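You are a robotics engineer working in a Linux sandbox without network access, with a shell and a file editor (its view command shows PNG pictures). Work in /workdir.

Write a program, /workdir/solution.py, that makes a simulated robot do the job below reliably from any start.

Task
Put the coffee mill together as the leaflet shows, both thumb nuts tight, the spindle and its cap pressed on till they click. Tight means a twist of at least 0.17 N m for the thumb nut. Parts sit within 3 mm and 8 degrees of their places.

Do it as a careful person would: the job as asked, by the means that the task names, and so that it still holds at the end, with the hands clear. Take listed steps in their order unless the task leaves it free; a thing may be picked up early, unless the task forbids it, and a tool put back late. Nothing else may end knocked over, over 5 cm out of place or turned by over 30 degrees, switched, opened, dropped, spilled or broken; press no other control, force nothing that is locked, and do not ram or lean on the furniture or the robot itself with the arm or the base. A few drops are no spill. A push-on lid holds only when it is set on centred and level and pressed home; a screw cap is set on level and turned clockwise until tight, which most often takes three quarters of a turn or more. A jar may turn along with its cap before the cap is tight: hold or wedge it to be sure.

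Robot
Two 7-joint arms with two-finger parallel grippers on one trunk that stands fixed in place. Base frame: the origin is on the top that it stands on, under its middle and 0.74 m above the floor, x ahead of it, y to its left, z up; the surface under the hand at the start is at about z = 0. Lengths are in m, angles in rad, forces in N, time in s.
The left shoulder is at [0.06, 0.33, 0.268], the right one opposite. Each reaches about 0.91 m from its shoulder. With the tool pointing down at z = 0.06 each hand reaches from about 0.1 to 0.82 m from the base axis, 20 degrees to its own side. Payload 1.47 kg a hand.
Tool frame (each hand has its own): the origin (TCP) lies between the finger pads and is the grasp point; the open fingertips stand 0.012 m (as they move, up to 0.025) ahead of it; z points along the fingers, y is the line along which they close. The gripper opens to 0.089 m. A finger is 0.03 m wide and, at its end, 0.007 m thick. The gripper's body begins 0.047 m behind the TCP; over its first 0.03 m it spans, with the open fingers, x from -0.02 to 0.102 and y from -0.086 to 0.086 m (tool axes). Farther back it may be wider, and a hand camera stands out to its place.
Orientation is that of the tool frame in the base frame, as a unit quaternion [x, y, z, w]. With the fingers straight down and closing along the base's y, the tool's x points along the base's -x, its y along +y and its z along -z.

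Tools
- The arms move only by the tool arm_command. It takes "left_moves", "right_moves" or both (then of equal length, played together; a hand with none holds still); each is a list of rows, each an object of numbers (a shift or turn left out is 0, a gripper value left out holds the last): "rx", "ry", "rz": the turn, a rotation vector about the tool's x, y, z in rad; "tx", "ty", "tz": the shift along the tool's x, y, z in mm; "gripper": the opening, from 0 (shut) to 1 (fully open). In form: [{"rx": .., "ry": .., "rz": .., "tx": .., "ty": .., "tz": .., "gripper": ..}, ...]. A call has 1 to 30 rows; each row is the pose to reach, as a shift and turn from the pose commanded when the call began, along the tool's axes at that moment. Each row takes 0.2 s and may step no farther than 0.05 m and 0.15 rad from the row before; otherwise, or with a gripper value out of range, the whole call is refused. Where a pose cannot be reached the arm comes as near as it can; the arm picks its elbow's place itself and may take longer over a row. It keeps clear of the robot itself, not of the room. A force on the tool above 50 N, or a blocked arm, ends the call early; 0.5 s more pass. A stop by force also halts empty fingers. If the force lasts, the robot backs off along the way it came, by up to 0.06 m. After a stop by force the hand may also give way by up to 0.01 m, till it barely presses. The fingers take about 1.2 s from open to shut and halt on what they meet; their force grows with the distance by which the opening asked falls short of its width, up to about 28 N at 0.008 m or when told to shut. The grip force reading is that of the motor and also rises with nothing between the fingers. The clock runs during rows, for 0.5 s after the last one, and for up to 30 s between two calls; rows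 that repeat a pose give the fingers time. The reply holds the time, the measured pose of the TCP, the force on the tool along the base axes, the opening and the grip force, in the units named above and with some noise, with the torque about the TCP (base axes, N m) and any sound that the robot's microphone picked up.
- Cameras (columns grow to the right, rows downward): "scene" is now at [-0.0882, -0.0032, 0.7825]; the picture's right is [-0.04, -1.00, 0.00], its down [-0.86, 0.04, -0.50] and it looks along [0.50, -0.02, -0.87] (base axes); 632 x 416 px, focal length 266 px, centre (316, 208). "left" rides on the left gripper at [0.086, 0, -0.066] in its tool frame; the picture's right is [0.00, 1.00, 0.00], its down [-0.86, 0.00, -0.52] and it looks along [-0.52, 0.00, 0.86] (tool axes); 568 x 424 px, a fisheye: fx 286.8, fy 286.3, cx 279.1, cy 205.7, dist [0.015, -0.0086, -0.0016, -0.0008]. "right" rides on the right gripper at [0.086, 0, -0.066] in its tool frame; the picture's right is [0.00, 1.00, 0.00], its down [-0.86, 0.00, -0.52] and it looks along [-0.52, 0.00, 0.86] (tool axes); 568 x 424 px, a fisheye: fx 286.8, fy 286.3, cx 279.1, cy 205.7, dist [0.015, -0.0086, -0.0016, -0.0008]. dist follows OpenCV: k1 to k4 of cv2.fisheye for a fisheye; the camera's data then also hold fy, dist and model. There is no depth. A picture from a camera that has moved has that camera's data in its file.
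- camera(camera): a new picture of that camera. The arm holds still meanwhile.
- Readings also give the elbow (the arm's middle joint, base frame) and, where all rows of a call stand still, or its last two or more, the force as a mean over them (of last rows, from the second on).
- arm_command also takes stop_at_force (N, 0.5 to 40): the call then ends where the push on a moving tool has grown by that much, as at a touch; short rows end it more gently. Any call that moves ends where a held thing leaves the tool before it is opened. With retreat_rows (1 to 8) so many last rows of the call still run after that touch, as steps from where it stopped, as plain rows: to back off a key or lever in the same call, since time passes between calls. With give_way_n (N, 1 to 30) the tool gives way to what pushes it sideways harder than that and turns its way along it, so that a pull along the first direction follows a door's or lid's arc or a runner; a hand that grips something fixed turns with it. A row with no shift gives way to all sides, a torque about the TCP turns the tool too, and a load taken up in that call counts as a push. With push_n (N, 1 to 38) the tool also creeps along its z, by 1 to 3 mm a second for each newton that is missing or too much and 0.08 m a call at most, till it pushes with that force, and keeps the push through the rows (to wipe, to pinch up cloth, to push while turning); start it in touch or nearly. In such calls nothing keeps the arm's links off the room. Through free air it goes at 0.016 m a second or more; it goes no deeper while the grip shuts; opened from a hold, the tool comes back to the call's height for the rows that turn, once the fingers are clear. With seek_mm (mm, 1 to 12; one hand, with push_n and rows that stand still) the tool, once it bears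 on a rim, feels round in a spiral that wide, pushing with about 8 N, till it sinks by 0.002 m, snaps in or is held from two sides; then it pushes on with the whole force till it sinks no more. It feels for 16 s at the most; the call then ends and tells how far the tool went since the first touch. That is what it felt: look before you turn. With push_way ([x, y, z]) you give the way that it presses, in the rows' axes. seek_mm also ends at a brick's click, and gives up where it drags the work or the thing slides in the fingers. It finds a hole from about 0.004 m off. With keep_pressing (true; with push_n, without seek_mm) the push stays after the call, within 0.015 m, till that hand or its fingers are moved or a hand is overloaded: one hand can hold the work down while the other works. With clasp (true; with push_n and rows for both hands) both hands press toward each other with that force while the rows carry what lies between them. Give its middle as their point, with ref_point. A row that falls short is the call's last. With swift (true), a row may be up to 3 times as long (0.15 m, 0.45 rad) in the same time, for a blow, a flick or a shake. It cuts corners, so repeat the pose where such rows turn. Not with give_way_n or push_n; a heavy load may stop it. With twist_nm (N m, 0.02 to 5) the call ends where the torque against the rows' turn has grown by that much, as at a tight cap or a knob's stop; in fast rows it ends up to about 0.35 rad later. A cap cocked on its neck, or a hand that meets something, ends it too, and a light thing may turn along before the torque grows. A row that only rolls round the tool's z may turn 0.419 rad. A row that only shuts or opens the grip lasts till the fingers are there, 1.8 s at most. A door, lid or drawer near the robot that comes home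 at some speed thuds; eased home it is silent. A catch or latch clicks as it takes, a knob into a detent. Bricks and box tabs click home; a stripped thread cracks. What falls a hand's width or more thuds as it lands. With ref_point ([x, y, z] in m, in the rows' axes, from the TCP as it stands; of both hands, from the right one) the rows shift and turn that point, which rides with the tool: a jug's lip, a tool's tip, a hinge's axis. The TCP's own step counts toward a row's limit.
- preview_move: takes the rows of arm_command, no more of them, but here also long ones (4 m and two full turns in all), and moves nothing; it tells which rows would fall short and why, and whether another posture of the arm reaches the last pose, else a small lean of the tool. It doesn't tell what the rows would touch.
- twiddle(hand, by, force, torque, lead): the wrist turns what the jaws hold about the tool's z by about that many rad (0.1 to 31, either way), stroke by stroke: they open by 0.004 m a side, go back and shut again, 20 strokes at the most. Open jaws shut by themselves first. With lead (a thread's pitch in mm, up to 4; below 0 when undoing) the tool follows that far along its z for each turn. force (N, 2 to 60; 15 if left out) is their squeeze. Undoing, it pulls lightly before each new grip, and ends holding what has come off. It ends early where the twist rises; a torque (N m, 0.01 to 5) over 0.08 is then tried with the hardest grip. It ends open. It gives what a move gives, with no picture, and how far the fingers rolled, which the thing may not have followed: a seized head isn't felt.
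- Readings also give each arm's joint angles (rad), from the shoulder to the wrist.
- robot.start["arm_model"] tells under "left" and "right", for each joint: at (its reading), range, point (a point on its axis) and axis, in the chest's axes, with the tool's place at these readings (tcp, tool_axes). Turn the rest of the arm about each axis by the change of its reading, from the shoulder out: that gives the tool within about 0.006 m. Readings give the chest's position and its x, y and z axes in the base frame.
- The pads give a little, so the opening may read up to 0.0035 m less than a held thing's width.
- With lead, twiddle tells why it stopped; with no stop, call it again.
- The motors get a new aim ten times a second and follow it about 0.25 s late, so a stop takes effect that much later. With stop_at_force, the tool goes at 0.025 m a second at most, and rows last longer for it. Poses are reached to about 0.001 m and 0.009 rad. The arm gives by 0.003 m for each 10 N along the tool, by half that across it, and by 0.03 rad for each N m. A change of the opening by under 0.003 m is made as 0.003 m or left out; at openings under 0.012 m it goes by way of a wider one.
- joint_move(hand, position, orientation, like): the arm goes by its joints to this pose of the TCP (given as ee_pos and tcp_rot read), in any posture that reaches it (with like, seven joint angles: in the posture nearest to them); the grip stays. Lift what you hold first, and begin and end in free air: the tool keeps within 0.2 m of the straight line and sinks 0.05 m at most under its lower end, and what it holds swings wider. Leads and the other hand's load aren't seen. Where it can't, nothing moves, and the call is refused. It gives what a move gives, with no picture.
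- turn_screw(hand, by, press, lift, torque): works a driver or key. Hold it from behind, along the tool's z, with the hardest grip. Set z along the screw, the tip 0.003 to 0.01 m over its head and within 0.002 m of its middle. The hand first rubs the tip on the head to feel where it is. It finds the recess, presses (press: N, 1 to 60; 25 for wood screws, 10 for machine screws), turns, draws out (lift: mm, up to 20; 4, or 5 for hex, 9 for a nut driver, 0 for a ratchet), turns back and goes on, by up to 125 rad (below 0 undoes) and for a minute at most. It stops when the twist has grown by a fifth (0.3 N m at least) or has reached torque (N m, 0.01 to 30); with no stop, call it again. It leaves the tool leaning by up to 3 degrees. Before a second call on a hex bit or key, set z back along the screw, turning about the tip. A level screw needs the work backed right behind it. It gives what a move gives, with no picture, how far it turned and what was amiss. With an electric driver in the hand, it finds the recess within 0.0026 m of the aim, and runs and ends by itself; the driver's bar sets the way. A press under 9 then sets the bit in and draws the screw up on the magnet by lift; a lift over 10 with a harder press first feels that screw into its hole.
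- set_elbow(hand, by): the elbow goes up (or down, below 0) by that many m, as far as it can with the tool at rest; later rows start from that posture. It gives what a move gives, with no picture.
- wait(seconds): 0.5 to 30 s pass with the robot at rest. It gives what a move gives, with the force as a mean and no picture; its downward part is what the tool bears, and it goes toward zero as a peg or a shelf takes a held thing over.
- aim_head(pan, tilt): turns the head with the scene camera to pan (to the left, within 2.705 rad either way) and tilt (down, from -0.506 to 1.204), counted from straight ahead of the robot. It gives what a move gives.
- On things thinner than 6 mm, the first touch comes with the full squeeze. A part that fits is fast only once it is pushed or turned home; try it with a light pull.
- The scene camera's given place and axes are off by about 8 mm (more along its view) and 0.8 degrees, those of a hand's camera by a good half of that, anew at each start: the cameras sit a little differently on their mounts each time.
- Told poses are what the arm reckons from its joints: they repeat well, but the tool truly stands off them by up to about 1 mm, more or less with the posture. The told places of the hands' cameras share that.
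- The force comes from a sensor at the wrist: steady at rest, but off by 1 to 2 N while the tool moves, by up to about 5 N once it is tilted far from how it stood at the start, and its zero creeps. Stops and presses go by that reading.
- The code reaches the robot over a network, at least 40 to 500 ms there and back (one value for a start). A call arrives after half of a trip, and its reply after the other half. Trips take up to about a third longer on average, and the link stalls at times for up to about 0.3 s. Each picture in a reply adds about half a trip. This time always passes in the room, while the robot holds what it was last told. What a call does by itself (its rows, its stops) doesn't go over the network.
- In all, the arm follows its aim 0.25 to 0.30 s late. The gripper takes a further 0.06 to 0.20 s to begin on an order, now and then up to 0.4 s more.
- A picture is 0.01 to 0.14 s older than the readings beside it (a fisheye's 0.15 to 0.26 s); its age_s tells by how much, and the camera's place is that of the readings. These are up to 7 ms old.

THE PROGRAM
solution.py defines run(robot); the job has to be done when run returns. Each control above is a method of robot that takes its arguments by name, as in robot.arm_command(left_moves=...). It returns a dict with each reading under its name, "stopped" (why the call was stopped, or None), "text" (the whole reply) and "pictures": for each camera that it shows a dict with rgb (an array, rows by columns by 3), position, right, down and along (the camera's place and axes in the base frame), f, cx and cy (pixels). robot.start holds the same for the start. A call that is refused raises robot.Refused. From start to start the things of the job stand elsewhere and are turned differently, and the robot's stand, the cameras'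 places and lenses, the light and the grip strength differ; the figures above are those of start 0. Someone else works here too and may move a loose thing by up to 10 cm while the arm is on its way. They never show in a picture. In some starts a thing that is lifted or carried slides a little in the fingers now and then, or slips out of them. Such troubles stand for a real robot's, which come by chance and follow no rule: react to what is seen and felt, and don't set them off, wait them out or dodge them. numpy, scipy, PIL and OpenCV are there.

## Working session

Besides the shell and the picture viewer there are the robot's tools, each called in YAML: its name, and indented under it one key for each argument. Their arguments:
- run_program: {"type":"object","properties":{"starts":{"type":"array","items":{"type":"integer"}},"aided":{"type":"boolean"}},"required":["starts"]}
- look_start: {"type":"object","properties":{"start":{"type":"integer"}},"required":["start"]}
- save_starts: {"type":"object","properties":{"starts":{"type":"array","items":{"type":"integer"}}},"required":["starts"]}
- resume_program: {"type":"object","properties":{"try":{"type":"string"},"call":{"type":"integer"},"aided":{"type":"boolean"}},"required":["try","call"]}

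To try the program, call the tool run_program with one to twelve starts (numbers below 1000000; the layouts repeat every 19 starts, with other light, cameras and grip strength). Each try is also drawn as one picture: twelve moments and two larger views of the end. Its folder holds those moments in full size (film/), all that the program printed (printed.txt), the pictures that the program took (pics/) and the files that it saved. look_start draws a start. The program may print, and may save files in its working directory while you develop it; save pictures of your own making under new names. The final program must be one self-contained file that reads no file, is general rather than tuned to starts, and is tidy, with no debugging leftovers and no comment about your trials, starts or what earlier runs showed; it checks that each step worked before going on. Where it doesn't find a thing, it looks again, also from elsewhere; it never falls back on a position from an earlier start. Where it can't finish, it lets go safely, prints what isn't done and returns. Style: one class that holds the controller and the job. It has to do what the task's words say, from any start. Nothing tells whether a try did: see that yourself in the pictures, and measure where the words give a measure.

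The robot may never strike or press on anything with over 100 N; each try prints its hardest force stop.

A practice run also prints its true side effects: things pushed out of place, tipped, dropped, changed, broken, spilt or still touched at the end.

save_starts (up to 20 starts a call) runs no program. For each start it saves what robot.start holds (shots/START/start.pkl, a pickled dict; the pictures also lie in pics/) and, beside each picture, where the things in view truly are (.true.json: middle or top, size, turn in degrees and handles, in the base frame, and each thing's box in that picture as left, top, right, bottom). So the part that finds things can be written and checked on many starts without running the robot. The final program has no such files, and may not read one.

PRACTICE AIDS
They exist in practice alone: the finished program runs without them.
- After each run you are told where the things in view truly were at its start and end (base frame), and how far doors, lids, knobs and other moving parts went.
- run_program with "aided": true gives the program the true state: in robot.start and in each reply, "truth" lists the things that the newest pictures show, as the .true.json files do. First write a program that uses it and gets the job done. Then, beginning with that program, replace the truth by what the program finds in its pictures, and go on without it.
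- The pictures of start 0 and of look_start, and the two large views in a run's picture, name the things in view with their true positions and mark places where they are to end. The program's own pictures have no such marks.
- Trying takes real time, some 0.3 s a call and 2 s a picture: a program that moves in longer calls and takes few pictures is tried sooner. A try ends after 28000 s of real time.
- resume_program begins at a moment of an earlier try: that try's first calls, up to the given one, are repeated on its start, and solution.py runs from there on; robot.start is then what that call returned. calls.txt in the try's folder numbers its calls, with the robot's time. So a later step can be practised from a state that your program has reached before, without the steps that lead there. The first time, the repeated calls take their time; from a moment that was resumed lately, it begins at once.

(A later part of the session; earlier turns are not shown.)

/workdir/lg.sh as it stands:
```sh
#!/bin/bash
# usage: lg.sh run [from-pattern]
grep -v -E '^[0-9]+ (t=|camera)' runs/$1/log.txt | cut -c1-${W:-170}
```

```bash
cd /workdir && cat src/a_head.py src/c_parts.py src/k_handle.py
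```

```text
import itertools
import re
from collections import Counter
from contextlib import suppress
from functools import lru_cache
from types import SimpleNamespace as Record

import cv2
import numpy as np
from scipy import ndimage, optimize, spatial
from scipy.spatial.transform import Rotation

EX, EY, EZ = np.eye(3)
DEG = np.pi / 180


# ---------------------------------------------------------------- rigid motions

def pose(at=(0, 0, 0), axes=None):
    T = np.eye(4)
    T[:3, 3] = at
    if axes is not None:
        T[:3, :3] = axes
    return T


def turn(vector):
    return Rotation.from_rotvec(np.asarray(vector, float)).as_matrix()


def turn_of(R):
    return Rotation.from_matrix(R[:3, :3]).as_rotvec()


def spin(vector):
    return pose(axes=turn(vector))


def shifted(T, by):
    return pose(by) @ T


def nudged(T, step):
    """T shifted by step[:3] and turned by step[3:], both along its own axes."""
    return T @ pose(step[:3], turn(step[3:]))


def inverse(T):
    return pose(-T[:3, :3].T @ T[:3, 3], T[:3, :3].T)


def step_between(A, B):
    D = inverse(A) @ B
    return np.r_[D[:3, 3], turn_of(D)]


def apply(T, points):
    return np.asarray(points, float) @ T[:3, :3].T + T[:3, 3]


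def length(v):
    return np.sqrt(np.sum(np.square(v), -1))


def unit(v):
    v = np.asarray(v, float)
    return v / (length(v)[..., None] + 1e-12)


def level_way(heading):
    return np.array([np.cos(heading), np.sin(heading), 0.0])


def heading_of(v):
    return np.arctan2(v[1], v[0])


def angle_between(a, b):
    return np.arccos(np.clip(unit(a) @ unit(b), -1, 1))


def swing(a, b):
    """The least turn that takes direction a to direction b."""
    axis = np.cross(a, b)
    if length(axis) < 1e-9:
        axis = np.cross(a, EX if abs(unit(a)[0]) < 0.9 else EY)
    return turn(unit(axis) * angle_between(a, b))


def upright(T, height=0.0):
    """The level pose at this height that is most like T."""
    return pose((T[0, 3], T[1, 3], height), turn(EZ * heading_of(T[:3, 0])))


def tool_axes(heading, lean=0.0):
    """Fingers down, the camera's side toward heading; lean tips the wrist toward that side."""
    x = level_way(heading)
    return np.c_[x, np.cross(-EZ, x), -EZ] @ turn(-lean * EY)


# ---------------------------------------------------------------- the mill and what lies around it

POST = 44.0
BOARD = block((-125, 125), (-110, 110), (0, 8), "blue")
KNOB = pose((0, 0, 17.5)) @ spin(-EY * np.pi / 2)

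# The case's x runs from post to post and its drawer opens toward -y. Each part's z points up as it
# is to sit, from its underside.
SHAPES = {
    "case": shape(
        block((-64.7, 64.7), (-64.7, 64.7), (5, 11), "green"),
        block((-52.3, -29.6), (-51.5, 51.5), (11, 53.8), "green"),
        block((29.6, 52.3), (-51.5, 51.5), (11, 53.8), "green"),
        block((-29.6, 29.6), (40, 51.5), (11, 53.8), "green"),
        block((-55.75, 55.75), (-55.75, 55.75), (53.8, 60.2), "green"),
        tube((60.2, 71.4), 30.7, "dark", bore=24.9),
        tube((60.2, 71.4), 8.65, "dark", bore=4.2),
        *[tube((60.2, 142.9), 2.6, "steel", frame=pose((x, 0, 0))) for x in (-POST, POST)], gap=3),
    "drawer": shape(
        block((-19, 67), (-28, 28), (0, 3.5), "wood"),
        block((-19, 67), (-28, -24.7), (3.5, 36.5), "wood"),
        block((-19, 67), (24.7, 28), (3.5, 36.5), "wood"),
        block((63.7, 67), (-24.7, 24.7), (3.5, 36.5), "wood"),
        block((-19, -15.7), (-24.7, 24.7), (3.5, 36.5), "wood"),
        block((-24, -19), (-29, 29), (0, 38), "brown"),
        tube((24, 32.5), 3.4, "brass", frame=KNOB), tube((32.5, 41.5), 7.3, "brass", frame=KNOB), gap=3),
    "spindle": shape(tube((0, 109.5), 3.8, "steel"), gap=2),
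    "cone": shape(tube((0, 14.7), (15, 9.3), "dark", bore=4.6), tube((14.7, 23.8), 9.2, "dark", bore=4.6)),
    "ring": shape(tube((0, 23.8), 23.8, "steel", bore=18.7), gap=2),
    "spring": shape(tube((0, 21.2), 6.9, "steel", bore=4.9)),
    "washer": shape(tube((0, 3.6), 11.8, "brass", bore=4.8)),
    "hopper": shape(tube((0, 14), 30.1, "copper", bore=24.6), tube((14, 50.4), 30.1, "copper", bore=28.3),
                    gap=2.5),
    "bridge": shape(drilled(block((-56.3, 56.3), (-12, 12), (0, 6.8), "green"),
                            (-POST, 3.7), (0, 4.6), (POST, 3.7)), gap=2),
    "nut": shape(tube((0, 4), 6.5, "brass", bore=3.4), tube((4, 14), 12.1, "brass", bore=3.4)),
    "collar": shape(tube((0, 17.6), 14.9, "dark", bore=4.6)),
    "crank": shape(tube((0, 11.8), 9.9, "steel", bore=4.4), block((8, 82.6), (-5, 5), (3, 5.5), "steel"),
                   tube((5.5, 25), 2.7, "steel", frame=pose((76, 0, 0))), gap=2),
    "cap": shape(tube((0, 10.6), 8.55, "brass", bore=4), tube((10.6, 13.2), 6.5, "brass"),
                 tube((13.2, 16.8), (8.55, 5.5), "brass")),
    "grip": shape(tube((0, 12), (9.5, 8.4), "brown", bore=3.3), tube((12, 23.3), (8.4, 12.25), "brown"),
                  tube((23.3, 30.2), 12.25, "brown"), tube((30.2, 35), (12.25, 7), "brown")),
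    "board": shape(BOARD, gap=4),
    "burr board": shape(
        BOARD, tube((8, 33.5), 13, "blue", bore=4.6, frame=pose((80, 80, 0))),
        tube((8, 18), 3.5, "blue", frame=pose((-5, 5, 0))), tube((8, 19.5), 3.5, "blue", frame=pose((-5, -70, 0))),
        tube((8, 16), 7, "blue", frame=pose((-5, -70, 0))), gap=4),
    "crank board": shape(
        BOARD, *[block((x - 2.7, x + 2.7), (y - 15, y + 15), (8, 16), "blue")
                 for x, y in ((-67, 80), (-23, 80), (-84, -70), (-22, -70))],
        tube((8, 20), 2.4, "blue", frame=pose((85, -69, 0))), gap=4),
    "table": shape(block((-403, 403), (-603, 603), (-1, 0), "wood"), gap=20),
    "leaflet": shape(*placed([block((0, 1), (-210, 210), (0, 302), "paper")], spin(EY * 29.3 * DEG)), gap=10),
}

# The parts that come on a stand of their own, with their places on each board.
STANDS = {"burr board": {"spindle": (80, 80, 8), "spring": (-5, 5, 8), "washer": (-5, -70, 16)},
          "crank board": {"bridge": (-45, 80, 16)}}

# The leaflet's steps in order: where each part is to sit on the case, and the heights of its underside
# at which it has to pass a rim on its way down.
STEPS = {name: Record(kind=name.split()[-1], pose=pose(at, turn(EZ * np.pi / 2 * (name == "drawer"))),
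                      rims=np.array([*rims, at[2]]) - at[2], way=max([*rims, at[2]]) - at[2])
         for name, at, *rims in (
             ("drawer", (0, -33, 12)), ("spindle", (0, 0, 60), 71.4), ("cone", (0, 0, 72), 169.5),
             ("ring", (0, 0, 60.3), 169.5, 71.4), ("spring", (0, 0, 96), 169.5), ("washer", (0, 0, 117.6), 169.5),
             ("hopper", (0, 0, 72), 169.5, 83), ("bridge", (0, 0, 122.3), 169.5, 143),
             ("first nut", (-POST, 0, 135.2), 143), ("second nut", (POST, 0, 135.2), 143),
             ("collar", (0, 0, 129.4), 169.5), ("crank", (0, 0, 147.3), 169.5), ("cap", (0, 0, 160.3), 169.5),
             ("grip", (76, 0, 152.8), 172.3))}
HOVER = 19.0

# How far the drawer stands out when it is set on the case's ledge, and when it is let go.
ALL_OUT, HALF_OUT = 95.0, 41.0
GRIP_SEAT = inverse(STEPS["crank"].pose) @ STEPS["grip"].pose
HUB = pose(5.9 * EZ)

# The crank's hub has play on the spindle, so its arm hangs by these angles: bare, and under the cap.
BARE_DROOP, CAPPED_DROOP = 5.5 * DEG, 2.4 * DEG

# The posts' pitch, the height of a thumb nut that is down on the bridge, and the twist to tighten it to.
PITCH, NUT_DOWN, TIGHT = 1.0, 129.2, 0.25

# The parts that click home, with the forces to try on them while they are in the fingers.
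PRESSES = {"spindle": (18,), "cap": (12, 18)}

# Where each part is held: its width between the fingers, and the heights that have this width.
WAISTS = {"drawer": (56.3, 8, 36), "spindle": (8, 52, 100), "cone": (18.4, 18, 23.8), "ring": (47.6, 0, 23.8),
          "spring": (14, 0, 22), "washer": (23.6, 0, 3.6), "hopper": (60.2, 0, 50), "bridge": (24, 0, 6.8),
          "nut": (24.2, 4, 14), "collar": (29.8, 0, 17.6), "crank": (19.8, 0, 11.8), "cap": (17.1, 0, 13),
          "grip": (24.5, 22, 31)}


def middle_of(part):
    return apply(part.pose, SHAPES[part.kind].middle)


def hanging_crank(heading, droop):
    """The crank's pose on the case, with the rim of its hub on the collar."""
    return STEPS["crank"].pose @ pose(9.9 * droop * EZ) @ HUB @ spin(heading * EZ) @ spin(droop * EY) @ inverse(HUB)


def odd_tilts(kind):
    """The tilts besides upright at which a part may be found."""
    return {"drawer": (10, -10), "crank": (180, 90, -90), "bridge": (90,), "spindle": (90,), "spring": (30, 90),
            "washer": (20,), "hopper": (12, 90, 180), "ring": (18, 90)}.get(kind, (24, 48, 90, 180))
    # ------------------------------------------------------------ planning a grip

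    def site(self, hand, kind, T, way_in, spare, turns=None, without=()):
        """A place where a hand is to close on a part or let it go.

        way_in lists the shifts through which the hand comes, spare the openings beyond the waist
        that it may have, and turns the changes of the part's pose that do as well.
        """
        return Record(hand=hand, kind=kind, pose=T, way_in=way_in, spare=spare, turns=turns or turnings(kind),
                      reach={}, obstacles=self.obstacles(hand, without))

    def upright_site(self, hand, kind, T, rise, spare=(9, 5), **options):
        way_in = [h * EZ for h in np.linspace(rise, 0, int(rise / 14) + 2)]
        return self.site(hand, kind, T, way_in, spare, **options)

    def place_site(self, hand, name, without=()):
        step = STEPS[name]
        if name != "drawer":
            return self.upright_site(hand, step.kind, self.seat(name), step.way + HOVER, without=without)
        way_in = [self.case[:3, :3] @ (0, HALF_OUT - out, up)
                  for out, up in ((ALL_OUT, 60), (ALL_OUT, 30), (ALL_OUT, 0), (68, 0), (HALF_OUT, 0))]
        return self.site(hand, name, self.drawer_at(HALF_OUT), way_in, (9,), without=without)

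    def rest_site(self, hand, part, spot, lying):
        """A site just over a spot, for the part upright or on its side and turned any way."""
        T = pose(spot + 3 * EZ)
        if lying:
            hull = SHAPES[part.kind].hull
            T = T @ pose((-hull[:, 2].mean(), 0, hull[:, 0].max()), turn(EY * np.pi / 2))
        turns = [inverse(T) @ pose(spot, turn(EZ * a * DEG)) @ pose(-spot) @ T @ spin(EZ * roll)
                 for a in range(0, 360, 15) for roll in ((0, np.pi) if lying else (0,))]
        return self.upright_site(hand, part.kind, T, 45, (12, 7), turns=turns, without=[part])

    def seat(self, name):
        """The pose in which a part is to sit."""
        return self.case @ (self.built["crank"].pose @ GRIP_SEAT if name == "grip" else STEPS[name].pose)

    def drawer_at(self, out, up=0.0, aside=0.0):
        return self.case @ shifted(STEPS["drawer"].pose, (aside, -out, up))

    def stance(self, site, grip):
        """The best way to stand at a site with this grip, or None."""
        goals = [site.pose @ turned @ grip.pose for turned in site.turns]
        if (grip.side, grip.lean) not in site.reach:
            plans = [T[2, 2] < -0.5 and self.posture(
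                site.hand, [shifted(T, by) for by in (site.way_in[0] + 70 * EZ, site.way_in[0], 0 * EZ)],
                site.obstacles) for T in goals]
            site.reach[grip.side, grip.lean] = sorted((plan.cost, k) for k, plan in enumerate(plans) if plan)
        best = None
        for awkward, k in site.reach[grip.side, grip.lean]:
            if best and best.cost < awkward + 0.12:
                break
            poses = [shifted(goals[k], by) for by in site.way_in]
            for extra in site.spare:
                opening = round(WAISTS[site.kind][0] + extra)
                load = hand_body(opening)
                if clearance(load, poses[-1:], site.obstacles, 1) < 0.4:
                    continue
                gap = clearance(load, poses, site.obstacles[1:], 8)
                cost = awkward + 0.8 / (max(gap, 0) + 0.6) + 0.04 * (site.spare[0] - extra)
                if (gap >= 0.4 and (best is None or cost < best.cost)
                        and any(way_out(load, poses[0], h, site.obstacles) is not None for h in (220, 300))):
                    best = Record(cost=cost, turn=site.turns[k], opening=opening, goal=goals[k], first=poses[0])
                if gap > 3:
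                    break
        return best

    def plan(self, part, target, choices=None, without=()):
        """The hand and grip with which a part is best taken from where it lies to a site, or None."""
        best = None
        for rank, hand in enumerate(sorted(HANDS, key=lambda h: length(shoulder(h) - part.pose[:3, 3]))):
            source = self.upright_site(hand, part.kind, part.pose, 55, (14, 9, 6), without=without)
            site = target(hand)
            for grip in choices or grips(part.kind):
                cost = grip.cost + 0.4 * rank
                if best and best.cost < cost + 0.3:
                    break
                pick = self.stance(source, grip)
                place = pick and self.stance(site, grip)
                if place and (best is None or cost + pick.cost + place.cost < best.cost):
                    best = Record(cost=cost + pick.cost + place.cost, hand=hand, grip=grip, pick=pick)
        return best

    def ground(self, points):
        """The height of the table or board under points."""
        over = [np.all(np.abs(apply(inverse(T), points)[..., :2]) < BOARD.half[:2], -1) for T in self.boards]
        return 2 * BOARD.half[2] * np.any([np.zeros(np.shape(points)[:-1], bool), *over], 0)

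    def drawer_path(self):
        """The drawer at places along its way into the case."""
        return [self.drawer_at(out, 0.5) for out in np.linspace(ALL_OUT, 0, 6)]

    def free_spots(self, part):
        """Flat, free places within easy reach where a part could be set down, the best ones first."""
        things = [*self.fixtures, *FRAME, *self.mill(), *[moved(part_body(p.kind), p.pose) for p in self.loose]]
        if "drawer" not in self.built:
            things += [moved(part_body("drawer"), T) for T in self.drawer_path()]
        spots = grid((160, 440), 20) + [340, 0, 0]
        gaps = spatial.cKDTree(np.concatenate([t.points[:, :2] for t in things])).query(spots[:, :2])[0]
        gaps -= length(SHAPES[part.kind].hull[:, :2]).max()
        reach = np.min([length(spots - shoulder(hand) * [1, 1, 0]) for hand in HANDS], 0)
        cost = (length(spots - part.pose[:3, 3]) / 250 + np.abs(reach - 300) / 100 + 40 / np.clip(gaps, 1, 60)
                + np.maximum(0, 190 - length(spots - self.case[:3, 3])) / 50)
        cost[(gaps < 8) | (apply(inverse(self.leaflet), spots)[:, 0] > -50)] = np.inf
        spots[:, 2] = self.ground(spots)
        for _ in range(5):
            spot = spots[np.argmin(cost)]
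            if np.isfinite(cost.min()):
                yield spot
            cost[length(spots - spot) < 90] = np.inf

    def plan_aside(self, part):
        """A plan to set a part down on a free spot: upright if that can be done, else lying."""
        up = part.pose[2, 2]
        for lying, spot in itertools.product([False] * int(up > -0.5) + [True] * int(up < 0.5), self.free_spots(part)):
            plan = self.plan(part, lambda hand: self.rest_site(hand, part, spot, lying), grips(part.kind, up < -0.5))
            if plan:
                return plan
        return None

    def moves(self, name, part):
        """What could be moved next, the best first: the part to its seat, or it or another out of the way."""
        def straight(*without):
            return self.plan(part, lambda hand: self.place_site(hand, name, [part, *without]), without=without)

        others = [p for p in self.loose if p is not part]
        near = [p for p in others if length(middle_of(p) - middle_of(part)) < 100]
        if name == "drawer":
            gaps = [clearance(part_body(name), self.drawer_path(), [moved(part_body(p.kind), p.pose)], 60)
                    for p in others]
            yield from ((p, self.plan_aside(p), None) for p, gap in zip(others, gaps) if gap < 5)
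            near += [p for p, gap in zip(others, gaps) if gap < 60]
        yield part, straight(), name
        yield from ((p, self.plan_aside(p), None) for p in near if straight(p))
        yield part, self.plan_aside(part), None
        yield from ((p, self.plan_aside(p), None) for p in near)
```

```bash
cd /workdir && cat src/g_motion.py src/j_search.py
```

```text
class Trouble(Exception):
    """A step did not go as it should."""


class NoWay(Trouble):
    """The arm cannot get there."""


class MillAssembler:
    """Drives the robot and puts the coffee mill together."""

    def __init__(self, robot):
        self.robot = robot
        self.now = robot.start
        self.mount = dict.fromkeys(HANDS, MOUNT)
        self.wood = {}
        self.chance = np.random.default_rng(0)
        self.room = FLOOR
        self.fixtures = []
        self.boards = []
        self.unseen = slabs(((-100, 900), (-900, 900), (0, 150)))
        self.barred = []
        self.case = None
        self.case_in_doubt = False
        self.loose = []
        self.last_seen = {}
        self.built = {}
        self.held = dict.fromkeys(HANDS)
        self.busy = HANDS[0]
        self.snapped = False

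    # ------------------------------------------------------------ readings and plain moves

    def call(self, control, **arguments):
        """Uses a control, and heeds what was heard and whether a held part is still there."""
        try:
            reply = getattr(self.robot, control)(**arguments)
        except self.robot.Refused as refusal:
            raise NoWay(str(refusal)) from None
        if "left_ee_pos" not in reply:
            return reply
        self.now, heard = reply, str(reply.get("heard"))
        self.snapped |= "snap" in heard or "click" in heard
        if "pop" in heard:
            self.snapped = False
            for name in {"spindle", "cap"} & set(self.built):
                self.built[name].home = False
        for hand, part in self.held.items():
            if part and (self.opening(hand) < WAISTS[part.kind][0] - 5 or "left the tool" in str(reply["stopped"])):
                self.held[hand] = None
                self.last_seen[part.kind] = self.tool(hand)[:3, 3]
                self.set_fingers(hand, WAISTS[part.kind][0] + 4)
                raise Trouble("the " + part.kind + " slipped out of the fingers")
        return reply

    def tool(self, hand):
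        return pose(1000 * np.array(self.now[hand + "_ee_pos"]),
                    Rotation.from_quat(self.now[hand + "_tcp_rot"]).as_matrix())

    def joints(self, hand):
        return np.array(self.now[hand + "_joint angles"])

    def opening(self, hand):
        return 1000 * self.now[hand + "_opening"]

    def force(self, hand):
        return np.array(self.now[hand + "_ft_force"])

    def is_at(self, hand, goal, within=3.0):
        step = step_between(self.tool(hand), goal)
        return length(step[:3]) < within and length(step[3:]) < 0.03

    def follow(self, hand, poses, **options):
        """Moves through poses, one to a row where they are near enough; tells whether it got to the last."""
        way = [self.tool(hand)]
        for T in poses:
            step = step_between(way[-1], T)
            count = int(max(length(step[:3]) / 40, length(step[3:]) / 0.12)) + 1
            way += [nudged(way[-1], step * (k + 1) / count) for k in range(count)]
        for first in range(1, len(way), 30):
            stretch = way[first:first + 30]
            rows = [dict(zip(("tx", "ty", "tz", "rx", "ry", "rz"), step_between(self.tool(hand), T).tolist()))
                    for T in stretch]
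            reply = self.call("arm_command", **{hand + "_moves": rows}, **options)
            if reply["stopped"] or not self.is_at(hand, stretch[-1], 5):
                return False
        return True

    def glide(self, hand, goal, pace=35.0, **options):
        """Moves straight to goal by pace millimetres a row."""
        return self.follow(hand, line(self.tool(hand), goal, pace)[1:], **options)

    def lift(self, hand, by, pace=20.0, **options):
        return self.glide(hand, shifted(self.tool(hand), by * EZ), pace, **options)

    def set_fingers(self, hand, opening):
        self.call("arm_command", **{hand + "_moves": [{"gripper": float(np.clip(opening / WIDEST, 0, 1))}]})

    # ------------------------------------------------------------ ways through the room

    def mill(self, without=()):
        """The case and the parts on it, as obstacles."""
        if self.case is None:
            return []
        return [moved(part_body("case"), self.case)] + [
            moved(part_body(part.kind), self.case @ part.pose)
            for name, part in self.built.items() if name not in without]

    def obstacles(self, hand, without=(), parked=True):
        """What a hand has to keep off, with the other arm at its rest or else where it now is."""
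        other = other_hand(hand)
        tools, balls, radii = arm_frames(other, rest_joints(other) if parked else self.joints(other))
        balls = [*zip(balls[0], radii + 25), *((apply(tools[0], at), 75) for at in ((0, 0, -45), (50, 0, -95)))]
        arm = body([tube((-r, r), r, "robot", frame=pose(at)) for at, r in balls], 60)
        return [*self.room, *self.unseen, *self.fixtures, *KEEP_OFF[hand], *self.mill(), arm,
                *[moved(part_body(p.kind), p.pose) for p in self.loose if not any(p is w for w in without)]]

    def arm_is_clear(self, hand, joints, obstacles):
        """Which rows of joint angles keep the arm off the obstacles and off its own foot."""
        _, balls, radii = arm_frames(hand, joints)
        own = KEEP_OFF[hand][0]
        clear = np.all(depth_in_any(own.solids, balls[:, 4:]) < -radii[4:], 1)
        low, high = balls.min((0, 1)) - 90, balls.max((0, 1)) + 90
        for o in obstacles:
            if o is not own and np.all(o.low < high) and np.all(o.high > low):
                clear &= np.all(depth_in_any(o.solids, balls) < -radii - 8, 1)
        return clear

    def is_barred(self, hand, T):
        """Whether the hand has lately failed to get to a pose like this."""
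        return any(h == hand and length(step_between(B, T) / np.repeat([60, 0.4], 3)) < 1 for h, B in self.barred)

    def posture(self, hand, poses, obstacles):
        """The best joint angles at the first pose from which the arm can go on through the others.

        Gives them with their awkwardness, or None.
        """
        later = cost = None
        for T in poses[::-1]:
            q = [] if self.is_barred(hand, T) else postures(hand, T)
            q = q[self.arm_is_clear(hand, q, obstacles)] if len(q) else q
            if not len(q):
                return None
            tight = np.maximum(0, 0.45 - np.minimum(q - JOINT_LOW, JOINT_HIGH - q))
            own = 0.5 * q[:, 2] ** 2 + 0.25 * q[:, 4] ** 2 + 12 * (tight ** 2).sum(1) + 1.5 * (q[:, 5] < 0)
            own = own / len(poses)
            if later is not None:
                change = length(q[:, None] - later)
                own += np.min(np.where(change < 1.3, 0.3 * change ** 2 + cost, np.inf), 1)
            later, cost = q, own
        best = np.argmin(cost + 0.02 * length(later - self.joints(hand)))
        return Record(joints=later[best], cost=cost[best]) if np.isfinite(cost[best]) else None

    def load(self, hand):
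        """The hand and what it holds, as one body in the tool's frame."""
        own, part = hand_body(round(self.opening(hand))), self.held[hand]
        return joined(own, moved(part_body(part.kind), part.hold)) if part else own

    def swing_is_clear(self, hand, start, end, obstacles, gap=15):
        way = np.linspace(start, end, int(np.abs(end - start).max() / 0.08) + 3)
        return (self.arm_is_clear(hand, way[1:], obstacles).all()
                and clearance(self.load(hand), arm_frames(hand, way)[0], obstacles, gap) >= gap)

    def swing_to(self, hand, goal, joints):
        try:
            reply = self.call("joint_move", hand=hand, position=(goal[:3, 3] / 1000).tolist(),
                              orientation=Rotation.from_matrix(goal[:3, :3]).as_quat().tolist(),
                              like=joints.tolist())
        except NoWay:
            return False
        if reply["stopped"]:
            raise Trouble("the arm met something on its way")
        return True

    def route(self, hand, start, end, obstacles, tries):
        """Joint angles to swing through from start to end: straight, or by a waypoint drawn by chance."""
        if not tries:
            return [end] if self.swing_is_clear(hand, start, end, obstacles) else None
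        for spread in np.linspace(0.3, 1.5, tries):
            middle = start + self.chance.uniform(0.15, 0.85) * (end - start)
            T = arm_frames(hand, middle)[0][0]
            by = spread * self.chance.normal(size=4)
            via = postures(hand, pose(T[:3, 3] + [80 * by[0] + 30, 70 * by[1], 60 * abs(by[2])],
                                      turn(0.7 * by[3] * EZ) @ T[:3, :3]))
            via = via[self.arm_is_clear(hand, via, obstacles)] if len(via) else via
            if len(via):
                via = via[np.argmin(length(via - middle))]
                if (self.swing_is_clear(hand, via, end, obstacles)
                        and self.swing_is_clear(hand, start, via, obstacles)):
                    return [via, end]
        return None

    def travel(self, hand, goal, then=()):
        """Takes the hand over everything to goal, in a posture that also suits the poses after it."""
        self.park(other_hand(hand))
        self.busy = hand
        if not (self.cross(hand, goal, then) or self.cross(hand, rest_pose(hand)) and self.cross(hand, goal, then)):
            self.barred.append((hand, goal))
            raise NoWay("no way for the arm")

    def cross(self, hand, goal, then=()):
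        """Rises no more than it must, swings across and comes down."""
        obstacles, load = self.obstacles(hand, parked=False), self.load(hand)
        for tries, height in itertools.product((0, 14), (0, 100, 140, 180, 220, 260, 300, 350)):
            here, joints = self.tool(hand), self.joints(hand)
            end = way_out(load, goal, height, obstacles)
            start = None if end is None else way_out(load, here, height, obstacles)
            plan = start is not None and self.posture(hand, [*line(end, goal, 80)[:-1], goal, *then], obstacles)
            if not plan:
                continue
            risen = joints[None] if self.is_at(hand, start) else np.r_[postures(hand, start), [joints + 1]]
            stops = self.route(hand, risen[np.argmin(length(risen - joints))], plan.joints, obstacles, tries)
            if not stops:
                continue
            if not self.is_at(hand, start):
                self.glide(hand, start)
                if not self.swing_is_clear(hand, self.joints(hand), stops[0], obstacles, 8):
                    continue
            if (all(self.swing_to(hand, arm_frames(hand, via)[0][0], via) for via in stops[:-1])
                    and self.swing_to(hand, end, plan.joints)):
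                return self.is_at(hand, goal) or self.glide(hand, goal)
        return False

    def park(self, hand, height=460):
        rest = rest_pose(hand, height)
        if self.is_at(hand, rest, 10) or self.cross(hand, rest):
            return
        self.rise(hand)
        self.draw_in(hand)
        if not self.cross(hand, rest):
            raise NoWay("no way for the arm to its rest")

    def rise(self, hand):
        """Takes a hand straight up over the mill's height, as far as nothing is above it."""
        height = self.tool(hand)[2, 3]
        if height < 230:
            self.lift(hand, 230 - height, stop_at_force=15)

    def draw_in(self, hand):
        """Brings the hand straight toward its shoulder, away from whatever it stands near."""
        T = self.tool(hand)
        out = (T[:3, 3] - shoulder(hand)) * [1, 1, 0]
        T[:3, 3] = shoulder(hand) * [1, 1, 0] + 250 * unit(out) + max(T[2, 3], 300) * EZ
        self.glide(hand, T)

    # ------------------------------------------------------------ taking pictures

    def look(self, hand):
        self.call("wait", seconds=0.5)
        view = make_view(self.call("camera", camera=hand)["pictures"][hand], hand)
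        view.tool, view.wood = self.tool(hand), self.wood.get(hand)
        view.camera = view.tool @ self.mount[hand]
        view.blinds = placed(gripper(round(self.opening(hand))), view.tool)
        del view.blinds[1:5]
        return view

    def vantage(self, hand, target, distance, heading, slant, apart=(), subject=()):
        """A tool pose from which the camera sees target, as near as may be to the wished direction.

        heading is the side of the target on which the camera stands and slant its angle from
        straight above; apart lists directions that have been looked from already.
        """
        obstacles, load = self.obstacles(hand), self.load(hand)
        things = [*self.fixtures, *FRAME, *self.mill(),
                  *[moved(part_body(p.kind), p.pose) for p in self.loose if not any(p is s for s in subject)]]
        screens = [s for thing in things for s in thing.solids if depth_in(s, target) < -12]
        options = []
        for turned, tipped, far in itertools.product(np.arange(-180, 180, 20) * DEG,
                                                     np.array([0, -15, 15, -30]) * DEG, (1, 1.2, 1.5, 2)):
            way = np.sin(slant + tipped) * level_way(heading + turned) + np.cos(slant + tipped) * EZ
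            alike = sum(max(0, 0.7 - angle_between(way, other)) for other in apart)
            cost = 0.5 * abs(turned) + 2 * abs(tipped) + 3 * (far - 1) + 8 * alike
            options.append((cost, way * distance * far, tool_axes(heading + turned, slant + tipped - 31 * DEG)))
        best = None
        for cost, offset, axes in sorted(options, key=lambda o: o[0]):
            if best and cost > best[0]:
                break
            T = pose(target + offset - axes @ MOUNT[:3, 3], axes)
            if clearance(load, [T, shifted(T, 40 * EZ), shifted(T, 90 * EZ)], obstacles, 17) < 17:
                continue
            plan = self.posture(hand, [T], obstacles)
            if plan and not hidden(screens, target[None], target + offset)[0]:
                if best is None or cost + plan.cost < best[0]:
                    best = cost + plan.cost, T

    def look_at(self, hand, target, distance, heading, slant=31 * DEG, earlier=(), subject=()):
        """A view of a point, in a list that is empty if the hand gets to no place to look from."""
        target = np.asarray(target, float)
        apart = [view.camera[:3, 3] - target for view in earlier]
        for _ in range(3):
            T = self.vantage(hand, target, distance, heading, slant, apart, subject)
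            if T is None:
                break
            with suppress(NoWay):
                self.travel(hand, T)
                return [self.look(hand)]
        return []
    # ------------------------------------------------------------ searching

    def scan(self, hand, places):
        """Views from above of places on the hand's side of the table."""
        return [view for x, y, heading, slant in places for view in self.look_at(
            hand, (x, y * SIDE[hand], 0), 320, heading * DEG * SIDE[hand], slant * DEG)]

    def survey(self):
        """Finds the room, the case, the boards and the parts."""
        self.case, self.fixtures, self.boards, self.loose = None, [], [], []
        for hand in HANDS:
            self.draw_in(hand)
        view = self.overview()
        self.find_room(view)
        self.case = self.spot_case(view)
        views = []
        for hand in HANDS:
            views += self.study_case(hand) + self.scan(hand, MAIN_PLACES)
        self.refine_room(views)
        self.find_opening(views)
        self.learn_wood(views)
        self.find_boards(views)
        self.find_parts(views)
        self.unseen = []

    def look_round(self, point, distance, slant, count, subject=()):
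        """Views of a point from different sides, by the hand that is nearer to it."""
        views = []
        for hand in sorted(HANDS, key=lambda h: length(shoulder(h) - point) + 400 * bool(self.held[h])):
            while len(views) < count:
                heading = heading_of(point - shoulder(hand)) + (-0.9, 0.9, 2.5)[len(views) % 3]
                more = self.look_at(hand, point, distance, heading, slant * DEG, views, subject)
                if not more:
                    break
                views += more
        return views

    def lose(self, part):
        self.loose = [p for p in self.loose if p is not part]
        self.last_seen[part.kind] = middle_of(part)

    def fetch(self, name):
        """The loose part for a step; one that is missing is sought where it last was, then everywhere."""
        kind, views = STEPS[name].kind, []
        for places in (None, MAIN_PLACES, FAR_PLACES):
            if any(p.kind == kind for p in self.loose):
                break
            if places:
                views += [view for hand in HANDS for view in self.scan(hand, places)]
            elif kind in self.last_seen:
                views += self.look_round(self.last_seen[kind] * [1, 1, 0], 300, 22, 2)
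            if views:
                self.find_parts(views)
        parts = [p for p in self.loose if p.kind == kind]
        if not parts:
            raise Trouble("the " + kind + " was not found")
        return min(parts, key=lambda p: (not p.level, length(middle_of(p) - self.case[:3, 3])))

    def inspect(self, part):
        """Looks at a part from near by, to learn for sure what it is and how it lies."""
        at = middle_of(part)
        views = self.look_round(at, 150 + 1.5 * length(SHAPES[part.kind].hull).max(), 35, 3, [part])
        self.lose(part)
        found = [self.settle(part.kind, part.pose, views)]
        for kind in set(self.missing()) | {part.kind}:
            if kind == part.kind or SHAPES[kind].solids[0].stuff == SHAPES[part.kind].solids[0].stuff and SHAPES[kind].round:
                found += [self.match(kind, at, views, tilts) for tilts in ((0,), odd_tilts(kind))]
        print("  inspected", [(p.kind, round(p.score, 2), round(angle_between(p.pose[:3, 2], EZ) / DEG)) for p in found])
        best = max(found, key=lambda p: p.score + 0.1 * (p.kind == part.kind))
        best.sure = True
        self.admit([best], 0.45)
```

```bash
cd /workdir && ./lg.sh 022_start12 | grep -v -E 'checkpoint|located' | awk '/^cap/{f=1} f' | head -120
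```

```text
cap | cap cap left 9 9.614583333333332 2.1
  grasp off [-0.47  0.02  0.47] opening 16.7 17.1
    TRUE hold cap [-0.34 -0.27  0.47] tilt 0 0.1 
TROUBLE cap: the cap slipped out of the fingers 1183.0
  known [] missing []
cap | cap cap right 0 8.53125 1.0
  grasp off [ 0.71  0.07 -0.5 ] opening 16.7 17.1
    TRUE hold cap [ 0.27 -0.33  0.4 ] tilt 180 0.0 
    TRUE hold cap [ 0.98 -1.09 -0.3 ] tilt 180 0.0 
  case [ 0.12  1.64 -0.22] 0.54
  in hand [-0.93 -0.33  0.15 -0.02 -0.  ] [-4.18 -0.36 -2.78 19.   -0.  ] 0.14 0.12
  poke [0. 0.] [-0.2  -0.95] 10.1 [-1.15  0.37 -0.2 ] False
  poke [0.4 0. ] [0.2  0.56] 10.1 [-0.56  0.37  0.2 ] False
  poke [-0.8  0. ] [-0.53  0.02] 10.0 [-0.81 -0.01 -0.2 ] False
  poke [ 1.  -0.2] [0.81 0.1 ] 10.0 [-0.77  0.13 -0.  ] False
  poke [-1.4  0. ] [-1.25  0.06] 9.8 [-0.8   0.57 -0.  ] False
  poke [ 0.6 -0.6] [ 1.01 -0.24] 9.9 [-0.56  0.37 -0.4 ] False
  poke [-0.6  0.8] [-0.31  1.42] 10.1 [-0.71  0.63 -0.  ] False
  poke [1.6 0.4] [1.41 1.26] 9.9 [-0.94  0.61 -0.4 ] False
  poke [-1.  -0.8] [-0.55 -0.34] 10.1 [-1.06  0.42 -0.2 ] False
  poke [ 1.8 -0.2] [ 1.76 -0.73] 10.1 [-0.7  0.4 -0.2] False
  poke [-1.2  0.8] [-1.77  1.14] 10.2 [-0.92  0.39  0.1 ] False
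  poke [ 0.4 -0.8] [-0.22  0.08] 10.0 [-0.66  0.54 -0.3 ] False
  poke [-2.  -0.4] [-1.61  0.08] 9.9 [-0.89  0.52 -0.4 ] False
  poke [0.8 0.8] [0.62 1.03] 10.0 [-0.87  0.3  -0.1 ] False
  poke [2.  0.4] [ 1.58 -0.02] 9.9 [-0.65  0.32 -0.3 ] False
  poke [-1.4 -1. ] [-1.29 -0.66] 10.0 [-1.06  0.42 -0.2 ] False
TROUBLE cap: the cap would not go on 1273.5
    TRUE hold cap [ 2.09 -1.43  0.55] tilt 180 0.1 
  case [ 0.47 -0.14 -0.01] 0.55
  in hand [-0.49 -0.1   0.08 -0.08 -0.  ] [-3.86 -0.08 -3.33 18.63 -0.  ] 0.16 0.15
  poke [0. 0.] [-0.03  0.06] 10.0 [-0.81 -0.01  0.1 ] False
  poke [1.2 0. ] [ 1.47 -0.33] 10.0 [-0.66  0.54 -0.1 ] False
  poke [-1.2  0. ] [-1.18 -0.15] 10.1 [-0.67 -0.04 -0.1 ] False
  poke [ 0.2 -1. ] [ 0.35 -0.99] 9.9 [-1.12 -0.07 -0.  ] False
  poke [0.8 0.8] [0.17 1.11] 9.9 [-0.81 -0.01 -0.2 ] False
  poke [-1.   0.8] [-1.07  1.43] 10.0 [-0.73  0.27 -0.1 ] False
  poke [-0.8 -1. ] [-0.57 -0.6 ] 9.9 [-0.87  0.3  -0.1 ] False
  poke [-2.2  0.2] [-1.87  0.03] 10.0 [-0.87  0.3  -0.5 ] False
  poke [1.8 0.6] [2.04 1.28] 10.1 [-0.99  0.11 -0.4 ] False
  poke [ 2.4 -0.2] [ 2.81 -0.24] 10.1 [-0.68  0.18 -0.2 ] False
  poke [0.8 0.2] [0.94 0.98] 10.1 [-1.01  0.34 -0.5 ] False
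  poke [-1.8 -1. ] [-1.57 -1.07] 10.2 [-1.01  0.34 -0.2 ] False
  poke [ 1.4 -1.2] [ 1.6  -0.95] 10.0 [-0.82  0.21 -0.1 ] False
  poke [-0.6  0.6] [-1.07  0.85] 10.0 [-1.52  0.62 -0.2 ] False
  poke [-2.2  1. ] [-1.35  0.92] 10.0 [-1.18  0.24 -0.1 ] False
  poke [-2.8 -0.4] [-2.3  -0.22] 10.1 [-1.08  0.06 -0.6 ] False
TROUBLE cap: the cap would not go on 1328.8
    TRUE hold cap [ 2.19 -0.77  0.63] tilt 180 0.1 
  case [-0.44 -0.03 -0.01] 0.54
  in hand [-0.04 -0.05  0.   -0.07 -0.  ] [-3.63  0.01 -3.7  18.57 -0.  ] 0.17 0.16
  poke [0. 0.] [-0.49 -0.13] 9.9 [-1.13  0.15 -0.4 ] False
  poke [1. 0.] [ 1.02 -0.52] 10.0 [-1.2  -0.12 -0.5 ] False
  poke [-1.6  0.2] [-1.77 -0.3 ] 9.9 [-0.61  0.45 -0.4 ] False
  poke [0.2 1. ] [0.66 1.47] 9.7 [-1.11  0.51 -0.4 ] False
  poke [-0.2 -1.2] [-0.32 -0.61] 9.9 [-0.99  0.11 -0.5 ] False
  poke [-1.  1.] [-0.3   1.14] 9.8 [-1.37  0.36 -0.6 ] False
  poke [2.  0.4] [2.76 0.27] 9.8 [-0.89  0.52 -0.4 ] False
  poke [ 2.  -0.8] [ 1.74 -0.56] 10.0 [-0.94  0.03 -0.2 ] False
  poke [-1.4 -1.4] [-1.44 -1.27] 9.9 [-0.76 -0.09 -0.7 ] False
  poke [1.4 0.8] [1.09 1.14] 9.8 [-0.85  0.66 -0.3 ] False
  poke [-2.4  0.8] [-2.38  1.32] 10.0 [-1.15  0.37 -0.4 ] False
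  poke [ 0.8 -1.6] [ 1.51 -1.16] 9.8 [-1.06  0.42 -1.  ] False
  poke [-3.  -0.2] [-2.4   0.37] 9.8 [-0.6   0.23 -0.4 ] False
  poke [-2.6 -1.2] [-2.9  -0.96] 9.9 [-0.99  0.11 -0.4 ] False
  poke [2.4 1.4] [2.23 2.16] 9.8 [-1.18  0.24 -0.3 ] False
  poke [-1.2  1.8] [-1.1   1.71] 9.8 [-1.22  0.1  -0.5 ] False
TROUBLE cap: the cap would not go on 1385.3
  inspected [('cap', 0.72, 0), ('cap', 0.81, 0), ('cap', 0.9, 179)]
TROUBLE cap: no grip was found for the cap 1409.9
  inspected [('cap', 0.91, 179), ('cap', 0.74, 0), ('cap', 0.91, 179)]
TROUBLE cap: no grip was found for the cap 1460.4
  inspected [('cap', 0.91, 178), ('cap', 0.78, 0), ('cap', 0.91, 178)]
TROUBLE cap: no grip was found for the cap 1511.0
  inspected [('cap', 0.9, 179), ('cap', 0.71, 0), ('cap', 0.9, 179)]
TROUBLE cap: no grip was found for the cap 1561.6
  inspected [('cap', 0.92, 178), ('cap', 0.72, 0), ('cap', 0.91, 179)]
TROUBLE cap: no grip was found for the cap 1612.2
  inspected [('cap', 0.91, 179), ('cap', 0.76, 0), ('cap', 0.9, 179)]
TROUBLE cap: no grip was found for the cap 1662.8
  inspected [('cap', 0.93, 179), ('cap', 0.76, 0), ('cap', 0.93, 179)]
TROUBLE cap: no grip was found for the cap 1713.5
Not done: cap, grip
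```

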